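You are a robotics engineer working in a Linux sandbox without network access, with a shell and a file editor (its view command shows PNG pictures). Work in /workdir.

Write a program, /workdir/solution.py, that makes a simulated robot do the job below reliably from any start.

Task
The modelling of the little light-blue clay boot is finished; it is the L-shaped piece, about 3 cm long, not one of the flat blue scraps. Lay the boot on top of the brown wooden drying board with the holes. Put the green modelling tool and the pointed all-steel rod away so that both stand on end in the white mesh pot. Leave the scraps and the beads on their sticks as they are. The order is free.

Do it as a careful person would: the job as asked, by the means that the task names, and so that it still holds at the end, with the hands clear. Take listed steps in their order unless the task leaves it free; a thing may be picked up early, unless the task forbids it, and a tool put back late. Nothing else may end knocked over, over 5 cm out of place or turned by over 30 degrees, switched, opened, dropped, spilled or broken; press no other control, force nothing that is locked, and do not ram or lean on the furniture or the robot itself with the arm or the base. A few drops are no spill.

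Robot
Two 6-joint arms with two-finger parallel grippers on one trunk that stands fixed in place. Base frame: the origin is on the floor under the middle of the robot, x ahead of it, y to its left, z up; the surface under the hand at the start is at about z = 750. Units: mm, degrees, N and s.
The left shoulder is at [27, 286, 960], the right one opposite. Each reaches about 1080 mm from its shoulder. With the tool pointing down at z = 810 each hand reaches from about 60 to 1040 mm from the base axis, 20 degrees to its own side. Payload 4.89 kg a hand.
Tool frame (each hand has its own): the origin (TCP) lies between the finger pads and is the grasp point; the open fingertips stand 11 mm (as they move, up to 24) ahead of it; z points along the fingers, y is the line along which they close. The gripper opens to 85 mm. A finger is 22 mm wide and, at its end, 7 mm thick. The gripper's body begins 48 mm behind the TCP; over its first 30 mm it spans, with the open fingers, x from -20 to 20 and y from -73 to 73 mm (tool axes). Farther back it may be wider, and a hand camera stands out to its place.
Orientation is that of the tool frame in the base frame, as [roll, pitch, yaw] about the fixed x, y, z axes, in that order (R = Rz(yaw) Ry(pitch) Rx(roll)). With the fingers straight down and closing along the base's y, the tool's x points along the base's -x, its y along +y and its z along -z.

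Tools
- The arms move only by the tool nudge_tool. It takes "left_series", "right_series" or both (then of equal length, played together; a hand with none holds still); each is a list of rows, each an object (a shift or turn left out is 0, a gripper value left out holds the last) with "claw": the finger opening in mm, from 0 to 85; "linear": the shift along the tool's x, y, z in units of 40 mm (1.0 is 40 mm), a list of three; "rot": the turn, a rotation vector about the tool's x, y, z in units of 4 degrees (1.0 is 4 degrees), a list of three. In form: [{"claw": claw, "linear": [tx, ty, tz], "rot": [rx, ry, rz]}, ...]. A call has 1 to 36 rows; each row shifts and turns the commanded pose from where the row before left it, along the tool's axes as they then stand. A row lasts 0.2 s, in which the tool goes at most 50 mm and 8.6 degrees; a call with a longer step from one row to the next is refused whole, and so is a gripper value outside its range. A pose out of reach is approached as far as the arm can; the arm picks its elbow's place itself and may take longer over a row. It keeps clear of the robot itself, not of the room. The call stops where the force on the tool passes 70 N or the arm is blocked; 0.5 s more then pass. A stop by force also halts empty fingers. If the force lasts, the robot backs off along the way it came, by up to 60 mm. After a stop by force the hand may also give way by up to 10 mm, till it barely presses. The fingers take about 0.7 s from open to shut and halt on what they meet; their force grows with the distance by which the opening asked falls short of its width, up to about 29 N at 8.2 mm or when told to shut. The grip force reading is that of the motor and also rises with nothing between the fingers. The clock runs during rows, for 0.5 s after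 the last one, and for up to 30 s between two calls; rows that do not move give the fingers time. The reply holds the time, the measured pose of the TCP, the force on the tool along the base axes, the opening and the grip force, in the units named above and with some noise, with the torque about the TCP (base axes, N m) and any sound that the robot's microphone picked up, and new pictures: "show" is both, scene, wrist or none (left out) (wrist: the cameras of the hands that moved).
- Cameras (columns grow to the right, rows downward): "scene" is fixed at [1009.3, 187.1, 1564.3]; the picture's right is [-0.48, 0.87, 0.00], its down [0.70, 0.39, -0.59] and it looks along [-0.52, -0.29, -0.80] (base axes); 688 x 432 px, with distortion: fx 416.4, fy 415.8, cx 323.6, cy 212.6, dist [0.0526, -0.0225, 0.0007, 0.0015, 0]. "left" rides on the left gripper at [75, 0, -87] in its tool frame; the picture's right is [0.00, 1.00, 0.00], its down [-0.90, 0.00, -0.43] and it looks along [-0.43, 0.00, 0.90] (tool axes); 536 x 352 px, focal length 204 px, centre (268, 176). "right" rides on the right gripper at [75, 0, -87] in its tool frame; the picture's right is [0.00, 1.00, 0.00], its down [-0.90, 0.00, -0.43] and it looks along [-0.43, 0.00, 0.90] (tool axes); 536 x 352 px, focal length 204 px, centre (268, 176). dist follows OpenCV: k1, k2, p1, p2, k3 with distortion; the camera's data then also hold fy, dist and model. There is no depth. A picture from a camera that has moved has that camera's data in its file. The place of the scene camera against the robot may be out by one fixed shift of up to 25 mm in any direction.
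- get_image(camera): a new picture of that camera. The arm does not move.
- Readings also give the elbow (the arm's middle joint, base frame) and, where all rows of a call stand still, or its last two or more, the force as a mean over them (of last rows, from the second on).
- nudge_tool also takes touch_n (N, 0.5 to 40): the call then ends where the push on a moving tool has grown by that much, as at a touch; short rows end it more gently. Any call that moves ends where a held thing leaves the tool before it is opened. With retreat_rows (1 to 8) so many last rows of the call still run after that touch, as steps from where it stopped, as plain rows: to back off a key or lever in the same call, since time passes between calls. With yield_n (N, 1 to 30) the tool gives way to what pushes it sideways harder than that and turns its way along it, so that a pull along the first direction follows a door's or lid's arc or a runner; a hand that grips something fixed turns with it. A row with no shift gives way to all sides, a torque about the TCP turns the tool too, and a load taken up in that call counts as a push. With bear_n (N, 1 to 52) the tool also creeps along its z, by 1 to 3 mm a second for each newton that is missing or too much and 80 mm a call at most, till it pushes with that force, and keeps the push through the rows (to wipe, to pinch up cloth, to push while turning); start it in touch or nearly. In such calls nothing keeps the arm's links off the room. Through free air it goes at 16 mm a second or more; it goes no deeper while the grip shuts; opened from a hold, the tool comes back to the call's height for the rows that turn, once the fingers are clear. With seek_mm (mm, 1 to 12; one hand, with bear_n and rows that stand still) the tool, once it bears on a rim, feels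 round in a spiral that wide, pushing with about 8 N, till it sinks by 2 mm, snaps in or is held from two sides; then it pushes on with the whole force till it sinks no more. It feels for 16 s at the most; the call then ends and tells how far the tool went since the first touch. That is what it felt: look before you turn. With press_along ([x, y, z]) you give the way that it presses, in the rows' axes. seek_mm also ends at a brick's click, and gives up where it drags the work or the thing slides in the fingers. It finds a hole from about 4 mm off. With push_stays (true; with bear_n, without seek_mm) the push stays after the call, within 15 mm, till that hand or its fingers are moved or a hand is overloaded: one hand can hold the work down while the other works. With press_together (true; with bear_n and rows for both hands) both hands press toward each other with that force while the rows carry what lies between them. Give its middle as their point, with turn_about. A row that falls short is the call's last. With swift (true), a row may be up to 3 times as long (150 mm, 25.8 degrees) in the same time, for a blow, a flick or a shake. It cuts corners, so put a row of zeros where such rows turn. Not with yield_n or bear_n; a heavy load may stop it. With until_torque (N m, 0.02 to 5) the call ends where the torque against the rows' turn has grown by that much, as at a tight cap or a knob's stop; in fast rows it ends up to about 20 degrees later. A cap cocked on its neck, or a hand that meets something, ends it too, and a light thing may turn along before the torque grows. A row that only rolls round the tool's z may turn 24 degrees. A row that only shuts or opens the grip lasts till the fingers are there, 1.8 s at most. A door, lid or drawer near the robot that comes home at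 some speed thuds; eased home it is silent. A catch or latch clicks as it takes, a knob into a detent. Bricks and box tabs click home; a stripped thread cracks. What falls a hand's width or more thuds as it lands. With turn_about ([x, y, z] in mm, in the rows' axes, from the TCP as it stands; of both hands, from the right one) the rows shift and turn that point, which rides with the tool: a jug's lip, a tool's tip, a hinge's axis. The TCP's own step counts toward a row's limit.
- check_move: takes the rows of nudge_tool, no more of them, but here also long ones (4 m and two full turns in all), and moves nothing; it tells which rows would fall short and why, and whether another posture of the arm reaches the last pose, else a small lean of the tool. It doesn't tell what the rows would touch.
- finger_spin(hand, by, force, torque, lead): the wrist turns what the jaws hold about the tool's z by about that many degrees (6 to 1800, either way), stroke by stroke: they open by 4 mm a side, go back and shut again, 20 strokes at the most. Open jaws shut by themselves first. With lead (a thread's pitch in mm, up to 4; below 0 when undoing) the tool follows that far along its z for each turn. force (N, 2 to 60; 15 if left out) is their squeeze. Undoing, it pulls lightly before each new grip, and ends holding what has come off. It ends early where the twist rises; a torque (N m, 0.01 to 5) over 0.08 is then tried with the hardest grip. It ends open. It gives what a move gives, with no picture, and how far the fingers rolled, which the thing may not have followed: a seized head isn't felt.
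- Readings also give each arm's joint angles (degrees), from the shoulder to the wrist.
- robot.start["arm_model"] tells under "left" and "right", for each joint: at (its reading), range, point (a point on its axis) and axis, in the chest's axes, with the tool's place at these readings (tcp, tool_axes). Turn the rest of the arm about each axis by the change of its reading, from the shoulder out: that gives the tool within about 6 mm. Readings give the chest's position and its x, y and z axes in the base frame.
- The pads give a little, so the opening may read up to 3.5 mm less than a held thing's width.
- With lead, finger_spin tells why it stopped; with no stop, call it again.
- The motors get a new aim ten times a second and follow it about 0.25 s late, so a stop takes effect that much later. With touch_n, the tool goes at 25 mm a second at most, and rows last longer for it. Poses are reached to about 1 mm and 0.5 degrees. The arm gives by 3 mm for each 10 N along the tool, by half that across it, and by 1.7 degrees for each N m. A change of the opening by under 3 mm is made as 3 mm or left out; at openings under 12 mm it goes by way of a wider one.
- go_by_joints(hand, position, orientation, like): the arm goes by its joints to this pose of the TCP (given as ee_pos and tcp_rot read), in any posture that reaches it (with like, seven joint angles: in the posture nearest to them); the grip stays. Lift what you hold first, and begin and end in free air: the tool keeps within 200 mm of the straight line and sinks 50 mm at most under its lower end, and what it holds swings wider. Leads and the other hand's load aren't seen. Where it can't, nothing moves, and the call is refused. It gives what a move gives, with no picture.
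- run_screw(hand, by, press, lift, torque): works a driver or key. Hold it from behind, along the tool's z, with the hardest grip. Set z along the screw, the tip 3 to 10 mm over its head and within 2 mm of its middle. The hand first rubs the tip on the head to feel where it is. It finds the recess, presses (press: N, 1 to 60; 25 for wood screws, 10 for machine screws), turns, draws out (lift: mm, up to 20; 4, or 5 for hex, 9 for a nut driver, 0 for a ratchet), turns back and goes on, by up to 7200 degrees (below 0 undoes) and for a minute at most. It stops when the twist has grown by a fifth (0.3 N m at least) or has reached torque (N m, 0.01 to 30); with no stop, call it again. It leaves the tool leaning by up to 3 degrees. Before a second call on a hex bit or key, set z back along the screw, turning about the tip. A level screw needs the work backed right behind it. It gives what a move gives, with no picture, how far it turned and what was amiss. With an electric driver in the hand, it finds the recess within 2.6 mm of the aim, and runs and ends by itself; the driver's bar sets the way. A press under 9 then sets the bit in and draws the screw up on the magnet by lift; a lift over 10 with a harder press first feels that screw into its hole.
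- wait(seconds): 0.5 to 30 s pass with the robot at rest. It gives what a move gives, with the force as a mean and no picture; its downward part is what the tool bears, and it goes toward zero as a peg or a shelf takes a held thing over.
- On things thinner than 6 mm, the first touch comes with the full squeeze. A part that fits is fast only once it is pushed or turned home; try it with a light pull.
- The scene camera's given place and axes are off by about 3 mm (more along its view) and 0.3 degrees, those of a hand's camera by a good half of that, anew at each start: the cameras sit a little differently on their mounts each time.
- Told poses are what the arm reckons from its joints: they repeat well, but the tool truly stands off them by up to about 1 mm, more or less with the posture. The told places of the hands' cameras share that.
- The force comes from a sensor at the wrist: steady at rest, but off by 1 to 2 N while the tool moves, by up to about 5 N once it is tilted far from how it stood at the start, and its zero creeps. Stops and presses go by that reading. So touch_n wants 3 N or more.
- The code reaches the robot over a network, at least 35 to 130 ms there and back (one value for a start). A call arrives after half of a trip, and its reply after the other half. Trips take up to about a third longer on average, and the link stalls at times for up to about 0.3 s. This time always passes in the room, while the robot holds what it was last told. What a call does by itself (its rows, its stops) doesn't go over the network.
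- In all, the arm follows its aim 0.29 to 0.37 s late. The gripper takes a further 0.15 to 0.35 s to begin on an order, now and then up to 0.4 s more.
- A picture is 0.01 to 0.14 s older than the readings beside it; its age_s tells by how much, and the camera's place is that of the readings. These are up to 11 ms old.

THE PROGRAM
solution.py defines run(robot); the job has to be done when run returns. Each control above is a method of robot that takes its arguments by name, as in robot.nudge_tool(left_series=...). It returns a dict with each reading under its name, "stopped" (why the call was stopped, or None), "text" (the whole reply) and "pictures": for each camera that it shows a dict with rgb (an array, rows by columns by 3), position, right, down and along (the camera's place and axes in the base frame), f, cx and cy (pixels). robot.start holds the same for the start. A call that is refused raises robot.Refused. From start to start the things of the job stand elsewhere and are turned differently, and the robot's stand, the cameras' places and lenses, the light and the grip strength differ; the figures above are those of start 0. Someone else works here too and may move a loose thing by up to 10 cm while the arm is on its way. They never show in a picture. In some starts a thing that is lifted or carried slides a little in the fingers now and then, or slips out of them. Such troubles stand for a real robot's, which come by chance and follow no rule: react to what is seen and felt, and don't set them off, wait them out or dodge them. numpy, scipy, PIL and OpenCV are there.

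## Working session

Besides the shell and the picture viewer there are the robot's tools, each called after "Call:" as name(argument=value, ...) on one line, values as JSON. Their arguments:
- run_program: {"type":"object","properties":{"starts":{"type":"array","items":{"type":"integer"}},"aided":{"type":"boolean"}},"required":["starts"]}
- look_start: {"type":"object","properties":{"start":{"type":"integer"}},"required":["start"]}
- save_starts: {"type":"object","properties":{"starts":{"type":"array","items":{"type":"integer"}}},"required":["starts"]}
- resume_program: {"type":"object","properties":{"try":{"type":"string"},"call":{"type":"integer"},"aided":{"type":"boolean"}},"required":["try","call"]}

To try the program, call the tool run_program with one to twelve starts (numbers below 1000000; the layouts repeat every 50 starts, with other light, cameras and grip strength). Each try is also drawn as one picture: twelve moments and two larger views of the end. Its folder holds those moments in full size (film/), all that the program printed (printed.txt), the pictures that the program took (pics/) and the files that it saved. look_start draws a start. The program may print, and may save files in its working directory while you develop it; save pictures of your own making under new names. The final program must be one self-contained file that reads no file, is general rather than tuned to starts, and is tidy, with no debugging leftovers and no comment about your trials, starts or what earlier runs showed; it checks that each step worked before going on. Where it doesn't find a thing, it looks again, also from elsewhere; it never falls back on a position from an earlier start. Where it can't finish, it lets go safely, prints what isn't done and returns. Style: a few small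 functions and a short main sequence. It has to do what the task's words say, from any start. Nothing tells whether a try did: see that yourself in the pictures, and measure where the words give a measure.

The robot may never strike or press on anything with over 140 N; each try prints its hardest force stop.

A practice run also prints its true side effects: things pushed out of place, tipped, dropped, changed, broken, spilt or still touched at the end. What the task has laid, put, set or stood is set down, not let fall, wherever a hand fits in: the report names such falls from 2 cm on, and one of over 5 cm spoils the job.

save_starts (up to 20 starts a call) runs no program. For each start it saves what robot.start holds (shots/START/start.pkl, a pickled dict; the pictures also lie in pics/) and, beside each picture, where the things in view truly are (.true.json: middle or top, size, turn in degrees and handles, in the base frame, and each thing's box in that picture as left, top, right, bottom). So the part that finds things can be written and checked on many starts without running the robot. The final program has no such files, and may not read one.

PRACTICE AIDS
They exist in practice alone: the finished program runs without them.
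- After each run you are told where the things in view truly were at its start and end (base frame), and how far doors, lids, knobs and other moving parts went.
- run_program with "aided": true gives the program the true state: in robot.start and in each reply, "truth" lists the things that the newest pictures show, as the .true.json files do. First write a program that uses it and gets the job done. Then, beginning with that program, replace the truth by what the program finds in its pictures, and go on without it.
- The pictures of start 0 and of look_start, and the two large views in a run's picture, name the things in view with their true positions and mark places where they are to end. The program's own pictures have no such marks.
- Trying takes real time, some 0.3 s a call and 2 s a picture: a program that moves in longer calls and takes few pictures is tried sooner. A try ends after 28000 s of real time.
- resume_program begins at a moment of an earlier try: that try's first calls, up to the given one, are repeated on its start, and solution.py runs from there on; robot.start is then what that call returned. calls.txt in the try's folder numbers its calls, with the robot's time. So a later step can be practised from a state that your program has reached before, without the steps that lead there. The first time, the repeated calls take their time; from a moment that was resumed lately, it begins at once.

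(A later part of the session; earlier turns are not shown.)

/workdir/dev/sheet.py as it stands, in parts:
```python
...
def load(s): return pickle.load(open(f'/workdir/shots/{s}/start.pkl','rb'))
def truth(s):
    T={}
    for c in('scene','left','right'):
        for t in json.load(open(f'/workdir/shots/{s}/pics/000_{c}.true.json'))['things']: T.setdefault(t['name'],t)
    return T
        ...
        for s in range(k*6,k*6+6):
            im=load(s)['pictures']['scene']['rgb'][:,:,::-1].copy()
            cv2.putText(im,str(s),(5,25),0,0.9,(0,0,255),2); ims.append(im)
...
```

View /workdir/dev/scene0.png

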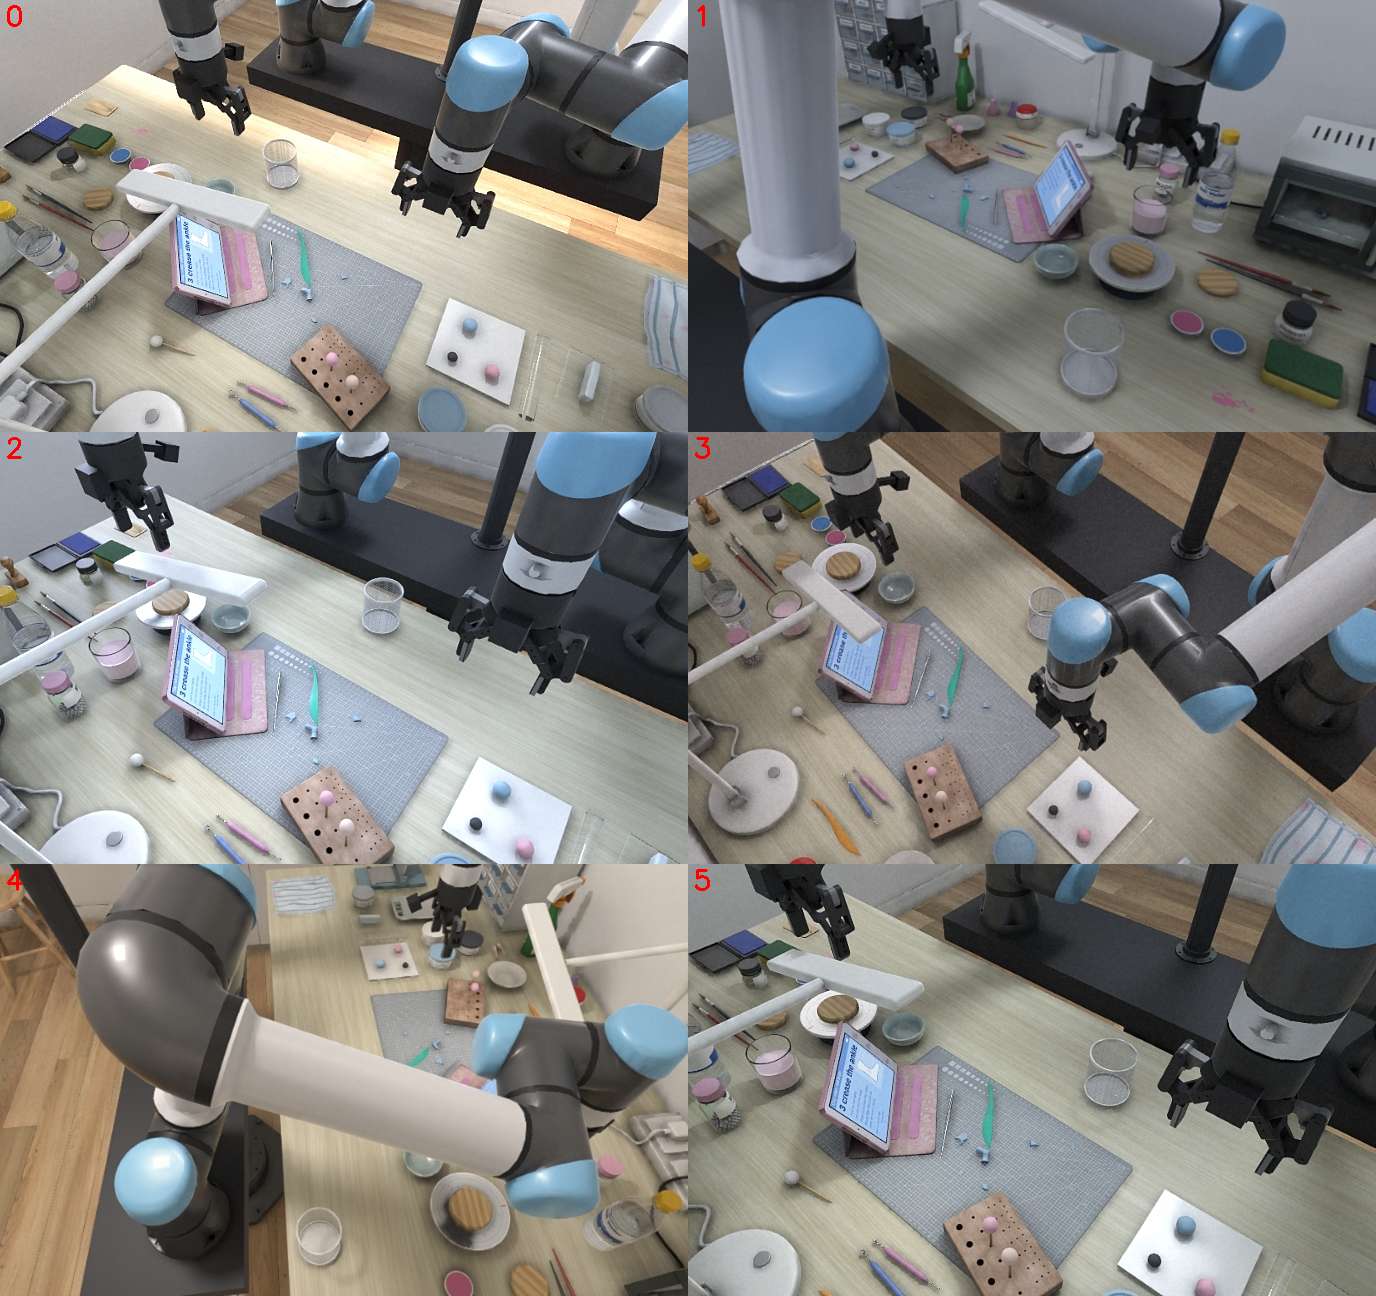

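View /workdir/dev/scene1.png

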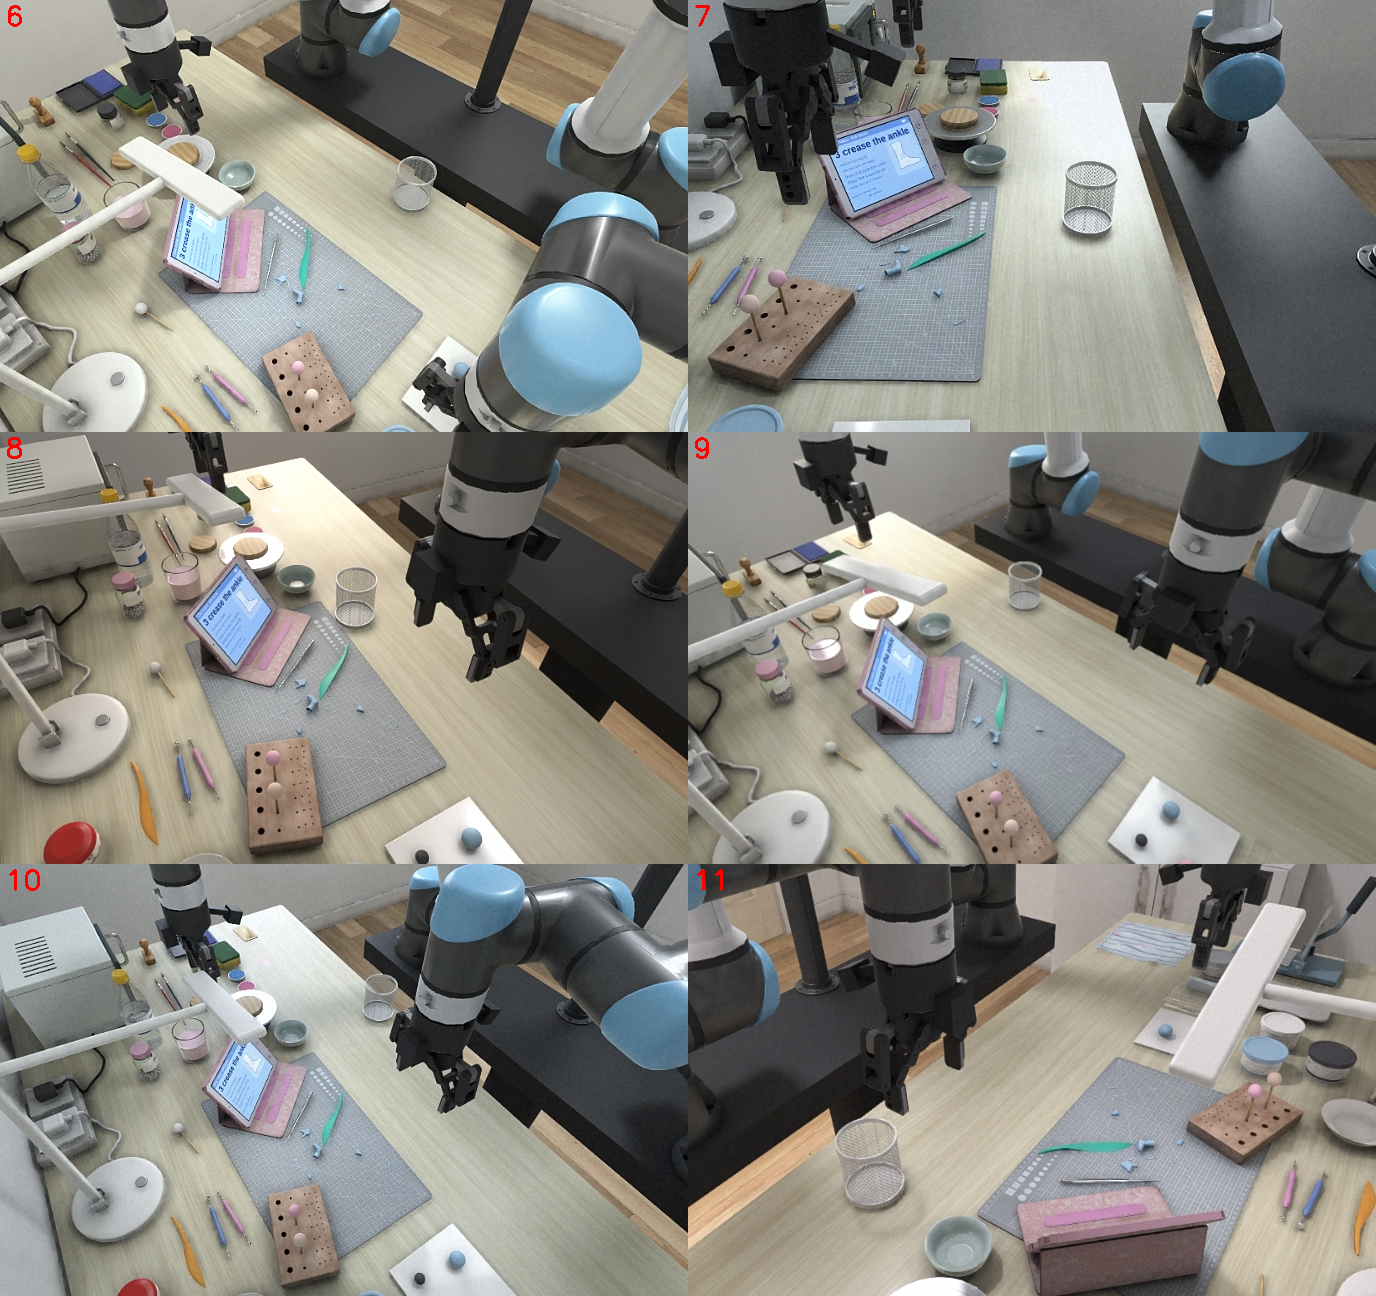

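View /workdir/dev/scene3.png

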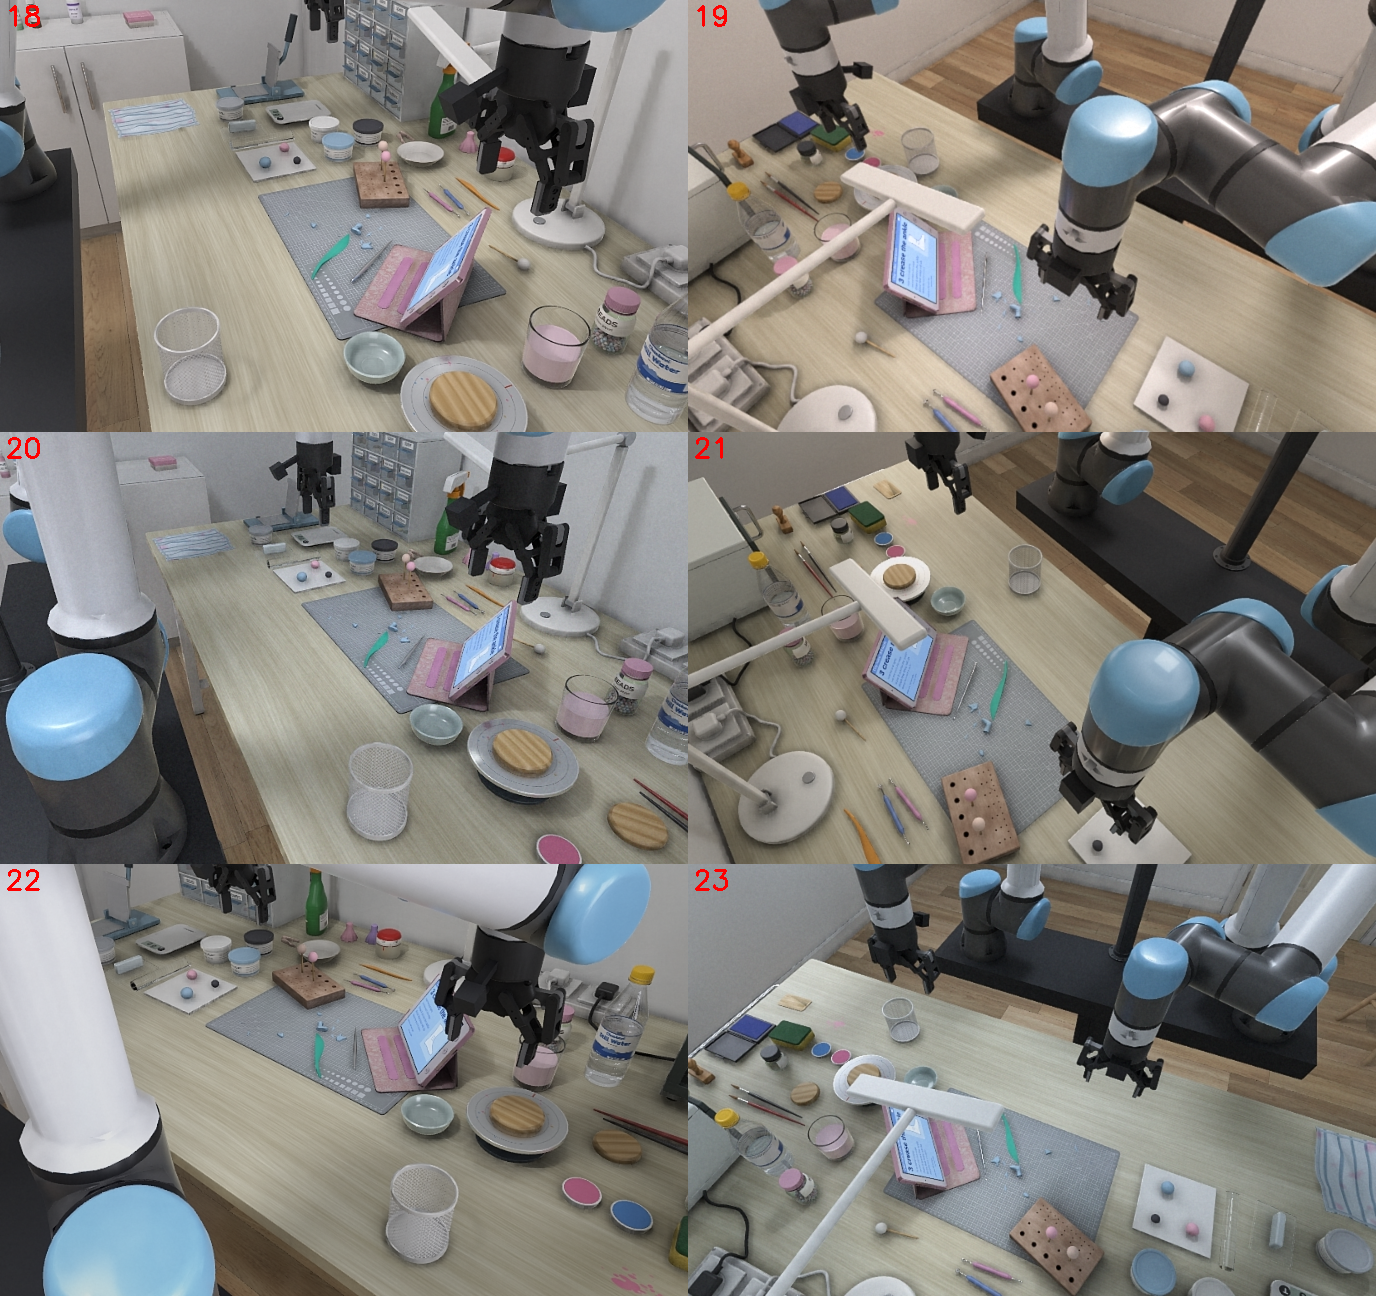

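```bash
cd /workdir; python3 - <<'E'
import sys; sys.path.insert(0,'dev')
from sheet import *
for s in range(30):
    T=truth(s)
    b=np.array(T['creased clay boot']['centre'])-[703,-28,758]
    print(s,b, T.get('pot',{}).get('top'), np.array(T.get('pot',{}).get('top',[0,0,0]))-b)
seen=set()
for s in range(30):
    T=truth(s)
    b=np.array(T['creased clay boot']['centre'])-[703,-28,758]
    for n,t in T.items():
        if n not in seen:
            seen.add(n); t=dict(t); t.pop('box',0)
            print(n,'| start0 frame',np.array(t.get('centre',t.get('top')))-b,{k:v for k,v in t.items() if k not in('name','centre')},b)
E
```

```text
0 [0. 0. 0.] [455.0, -243.0, 754.0] [ 455. -243.  754.]
1 [-50. -50.   0.] None [50. 50.  0.]
2 [-100.    0.    0.] [288.0, -81.0, 754.0] [388. -81. 754.]
3 [-100.  -50.    0.] None [100.  50.   0.]
4 [-50.   0.   0.] [303.0, -483.0, 754.0] [ 353. -483.  754.]
5 [-100.    0.    0.] [355.0, 53.0, 754.0] [455.  53. 754.]
6 [-100.   50.    0.] [254.0, 37.0, 754.0] [354. -13. 754.]
7 [-100.    0.    0.] [310.0, -161.0, 754.0] [ 410. -161.  754.]
8 [-50. -50.   0.] [473.0, -247.0, 754.0] [ 523. -197.  754.]
9 [-50.  50.   0.] [301.0, -219.0, 754.0] [ 351. -269.  754.]
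10 [-50.   0.   0.] [291.0, -306.0, 754.0] [ 341. -306.  754.]
11 [-50.   0.   0.] [367.0, -312.0, 754.0] [ 417. -312.  754.]
12 [0. 0. 0.] [495.0, 143.0, 754.0] [495. 143. 754.]
13 [-50.  50.   0.] None [ 50. -50.   0.]
14 [-50.   0.   0.] [326.0, -308.0, 754.0] [ 376. -308.  754.]
15 [-100.  150.    0.] None [ 100. -150.    0.]
16 [  0. -50.   0.] [377.0, -533.0, 754.0] [ 377. -483.  754.]
17 [-50. -50.   0.] [410.0, -213.0, 754.0] [ 460. -163.  754.]
18 [-50. 100.   0.] [306.0, -170.0, 754.0] [ 356. -270.  754.]
19 [-100.  -50.    0.] None [100.  50.   0.]
20 [-50. -50.   0.] [375.0, -487.0, 754.0] [ 425. -437.  754.]
21 [-50.   0.   0.] [345.0, -287.0, 754.0] [ 395. -287.  754.]
22 [  0. -50.   0.] [393.0, -494.0, 754.0] [ 393. -444.  754.]
23 [0. 0. 0.] [449.0, -482.0, 754.0] [ 449. -482.  754.]
24 [-50.   0.   0.] [318.0, -569.0, 754.0] [ 368. -569.  754.]
25 [-50. -50.   0.] [394.0, -400.0, 754.0] [ 444. -350.  754.]
26 [-100.    0.    0.] [403.0, 137.0, 754.0] [503. 137. 754.]
27 [-50.   0.   0.] None [50.  0.  0.]
28 [ 0. 50.  0.] [383.0, -198.0, 754.0] [ 383. -248.  754.]
29 [0. 0. 0.] [469.0, -216.0, 754.0] [ 469. -216.  754.]
creased clay boot | start0 frame [703. -28. 758.] {'corners': [[707.0, -42.0, 760.0], [709.0, -17.0, 761.0], [695.0, -21.0, 760.0], [703.0, -41.0, 759.0]], 'top_z': 764.0} [0. 0. 0.]
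wooden drying board | start0 frame [818. 106. 765.] {'size': [160.0, 100.0, 25.0], 'yaw': -108.0, 'tilt': 0, 'foot_top_z': [753.0, 778.0]} [0. 0. 0.]
green modelling tool | start0 frame [633. -78. 756.] {'size': [150.0, 18.0, 6.0], 'yaw': 37.0, 'tilt': 0, 'foot_top_z': [753.0, 759.0]} [0. 0. 0.]
pot | start0 frame [ 455. -243.  754.] {'top': [455.0, -243.0, 754.0], 'size': [55.0, 55.0], 'yaw': 25.0} [0. 0. 0.]
steel detail rod | start0 frame [ 694. -120.  756.] {'size': [148.0, 7.0, 7.0], 'yaw': 36.0, 'tilt': 1, 'foot_top_z': [751.0, 762.0]} [0. 0. 0.]
tablet next key | start0 frame [ 707. -318.  852.] {'handles': [[706.0, -317.0, 853.0]], 'moves': 'slides', 'axis': [0.58, -0.61, -0.54], 'now': -0.0, 'shut_open': [0.0, 1.0]} [0. 0. 0.]
tablet back key | start0 frame [ 695. -306.  827.] {'handles': [[695.0, -305.0, 828.0]], 'moves': 'slides', 'axis': [0.58, -0.61, -0.54], 'now': -0.0, 'shut_open': [0.0, 1.0]} [0. 0. 0.]
tablet power key | start0 frame [ 677. -287.  787.] {'handles': [[677.0, -287.0, 787.0]], 'moves': 'slides', 'axis': [0.58, -0.61, -0.54], 'now': -0.0, 'shut_open': [0.0, 1.0]} [0. 0. 0.]
bead bowl | start0 frame [ 590. -340.  767.] {'size': [84.0, 82.0, 33.0], 'yaw': -90.0, 'tilt': 0, 'foot_top_z': [750.0, 783.0]} [0. 0. 0.]
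brush pot | start0 frame [ 455. -243.  799.] {'size': [80.0, 80.0, 98.0], 'yaw': 25.0, 'tilt': 0, 'foot_top_z': [750.0, 848.0]} [0. 0. 0.]
blue clay ball | start0 frame [615. 285. 769.] {'corners': [[626.0, 279.0, 766.0], [621.0, 297.0, 768.0], [603.0, 291.0, 766.0], [608.0, 273.0, 767.0]], 'top_z': 781.0} [0. 0. 0.]
white tablet | start0 frame [ 758. -244.  818.] {'size': [200.0, 135.0, 7.0], 'yaw': -136.0, 'tilt': 57, 'foot_top_z': [760.0, 877.0]} [0. 0. 0.]
tablet holder | start0 frame [ 761. -247.  817.] {'moves': 'turns', 'axis': [-0.72, -0.69, 0.0], 'pivot': [770.0, -257.0, 832.0], 'now': 0.1, 'shut_open': [0.0, -45.0]} [0. 0. 0.]
pointed clay offcut | start0 frame [635.  21. 755.] {'corners': [[641.0, 22.0, 754.0], [635.0, 29.0, 756.0], [631.0, 20.0, 755.0], [633.0, 15.0, 755.0]], 'top_z': 758.0} [0. 0. 0.]
black clay ball | start0 frame [688. 275. 765.] {'corners': [[695.0, 270.0, 765.0], [692.0, 283.0, 763.0], [680.0, 276.0, 765.0], [684.0, 267.0, 763.0]], 'top_z': 773.0} [0. 0. 0.]
lamp head | start0 frame [ 802. -140. 1115.] {'handles': [[803.0, -237.0, 1089.0]], 'moves': 'turns', 'axis': [1.0, 0.0, 0.0], 'pivot': [803.0, -140.0, 1115.0], 'now': 15.0, 'shut_open': [0.0, 30.0]} [0. 0. 0.]
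large display base | start0 frame [ 650. -460.  802.] {'size': [80.0, 80.0, 12.0], 'yaw': -90.0, 'tilt': 0, 'foot_top_z': [796.0, 808.0]} [-50. -50.   0.]
pink clay bead | start0 frame [820.  92. 837.] {'size': [21.0, 21.0, 23.0], 'yaw': -108.0, 'tilt': 1, 'foot_top_z': [826.0, 849.0]} [-50. -50.   0.]
turntable plate | start0 frame [ 650. -460.  791.] {'handles': [[525.0, -510.0, 792.0]], 'moves': 'turns', 'axis': [0.0, 0.0, 1.0], 'pivot': [600.0, -510.0, 790.0], 'now': -0.0, 'shut_open': [0.0, 360.0]} [-50. -50.   0.]
beige clay bead | start0 frame [836. 138. 837.] {'size': [21.0, 21.0, 23.0], 'yaw': -108.0, 'tilt': 1, 'foot_top_z': [826.0, 849.0]} [-50. -50.   0.]
pink bead stick | start0 frame [821.  92. 796.] {'size': [4.0, 4.0, 79.0], 'yaw': -108.0, 'tilt': 1, 'foot_top_z': [757.0, 836.0]} [-50. -50.   0.]
modelling turntable | start0 frame [ 650. -460.  766.] {'size': [111.0, 111.0, 32.0], 'yaw': -90.0, 'tilt': 0, 'foot_top_z': [750.0, 782.0]} [-50. -50.   0.]
beige bead stick | start0 frame [837. 139. 796.] {'size': [4.0, 4.0, 79.0], 'yaw': -108.0, 'tilt': 1, 'foot_top_z': [757.0, 836.0]} [-50. -50.   0.]
oval clay offcut | start0 frame [748.  14. 755.] {'corners': [[701.0, -32.0, 754.0], [699.0, -29.0, 753.0], [693.0, -38.0, 753.0], [697.0, -41.0, 754.0]], 'top_z': 757.0} [-50. -50.   0.]
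lid | start0 frame [ 900. -520.  960.] {'size': [32.0, 32.0, 13.0], 'yaw': -90.0, 'tilt': 0, 'foot_top_z': [953.0, 966.0]} [-50. -50.   0.]
tablet case stand | start0 frame [ 774. -261.  794.] {'moves': 'turns', 'axis': [-0.72, -0.69, 0.0], 'pivot': [678.0, -265.0, 756.0], 'now': 0.0, 'shut_open': [0.0, -40.0]} [-100.    0.    0.]
white work tile | start0 frame [645. 310. 753.] {'size': [150.0, 150.0, 7.0], 'yaw': -88.0, 'tilt': 0, 'foot_top_z': [750.0, 757.0]} [-100.    0.    0.]
pink clay ball | start0 frame [680. 345. 768.] {'corners': [[590.0, 337.0, 768.0], [587.0, 355.0, 768.0], [569.0, 350.0, 766.0], [575.0, 334.0, 765.0]], 'top_z': 779.0} [-100.    0.    0.]
blue clay tub lid | start0 frame [795. 285. 792.] {'size': [78.0, 78.0, 10.0], 'yaw': -98.0, 'tilt': 0, 'foot_top_z': [787.0, 797.0]} [-100.  -50.    0.]
rinse glass | start0 frame [ 815. -425.  792.] {'size': [75.0, 73.0, 85.0], 'yaw': -90.0, 'tilt': 0, 'foot_top_z': [750.0, 835.0]} [-50.   0.   0.]
lamp arm | start0 frame [ 957. -140. 1125.] {'handles': [[854.0, -140.0, 1125.0]], 'moves': 'turns', 'axis': [0.0, 1.0, 0.0], 'pivot': [1005.0, -140.0, 1135.0], 'now': -0.0, 'shut_open': [0.0, 60.0]} [-100.    0.    0.]
white clay tub lid | start0 frame [800. 390. 792.] {'size': [78.0, 78.0, 10.0], 'yaw': -90.0, 'tilt': 0, 'foot_top_z': [787.0, 797.0]} [-100.   50.    0.]
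black clay tub lid | start0 frame [895. 335. 792.] {'size': [78.0, 78.0, 10.0], 'yaw': -90.0, 'tilt': 0, 'foot_top_z': [787.0, 797.0]} [-100.   50.    0.]
white clay tub | start0 frame [800. 390. 772.] {'size': [70.0, 70.0, 43.0], 'yaw': -90.0, 'tilt': 0, 'foot_top_z': [750.0, 793.0]} [-100.   50.    0.]
bead jar lid | start0 frame [ 930. -415.  834.] {'size': [40.0, 40.0, 14.0], 'yaw': -90.0, 'tilt': 0, 'foot_top_z': [827.0, 841.0]} [-50. -50.   0.]
pink tablet case | start0 frame [ 728. -212.  756.] {'size': [207.0, 142.0, 5.0], 'yaw': -136.0, 'tilt': 0, 'foot_top_z': [753.0, 758.0]} [0. 0. 0.]
pink paint pan | start0 frame [ 600. -585.  756.] {'size': [52.0, 52.0, 12.0], 'yaw': -90.0, 'tilt': 0, 'foot_top_z': [750.0, 762.0]} [  0. -50.   0.]
water bottle | start0 frame [ 900. -520.  856.] {'size': [64.0, 64.0, 213.0], 'yaw': -90.0, 'tilt': 0, 'foot_top_z': [750.0, 963.0]} [-100.  -50.    0.]
blue clay tub | start0 frame [795. 285. 772.] {'size': [70.0, 70.0, 43.0], 'yaw': -98.0, 'tilt': 0, 'foot_top_z': [750.0, 793.0]} [-50.   0.   0.]
```

```bash
cd /workdir; python3 - <<'E'
import sys; sys.path.insert(0,'dev')
from sheet import *
ims=[]
for s in (1,2,4,6,9,12):
    d=load(s)
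    for c in('right','left'):
        im=d['pictures'][c]['rgb'][:,:,::-1].copy(); cv2.putText(im,f'{s}{c}',(5,25),0,0.7,(0,0,255),2); ims.append(im)
cv2.imwrite('dev/w.png',np.vstack([np.hstack(ims[i:i+3]) for i in (0,3,6,9)]))
a=load(7)['pictures']['scene']['rgb'][:,:,::-1]
b=load(8)['pictures']['scene']['rgb'][:,:,::-1]
c=load(11)['pictures']['scene']['rgb'][:,:,::-1]
g=lambda x:(255*(x/255.)**0.6).astype(np.uint8)
top=np.hstack([cv2.resize(g(x),None,fx=2.2,fy=2.2,interpolation=cv2.INTER_CUBIC) for x in (a[0:230,10:230],b[30:260,380:600],c[30:260,130:350])])
bot=cv2.resize(a[200:340,130:330],(top.shape[1]*2//3,int(top.shape[1]*2/3*0.7)),interpolation=cv2.INTER_CUBIC)
bot=np.hstack([bot,np.zeros((bot.shape[0],top.shape[1]-bot.shape[1],3),np.uint8)])
cv2.imwrite('dev/z.png',np.vstack([top,bot]))
E
```

```text
(no output)
```

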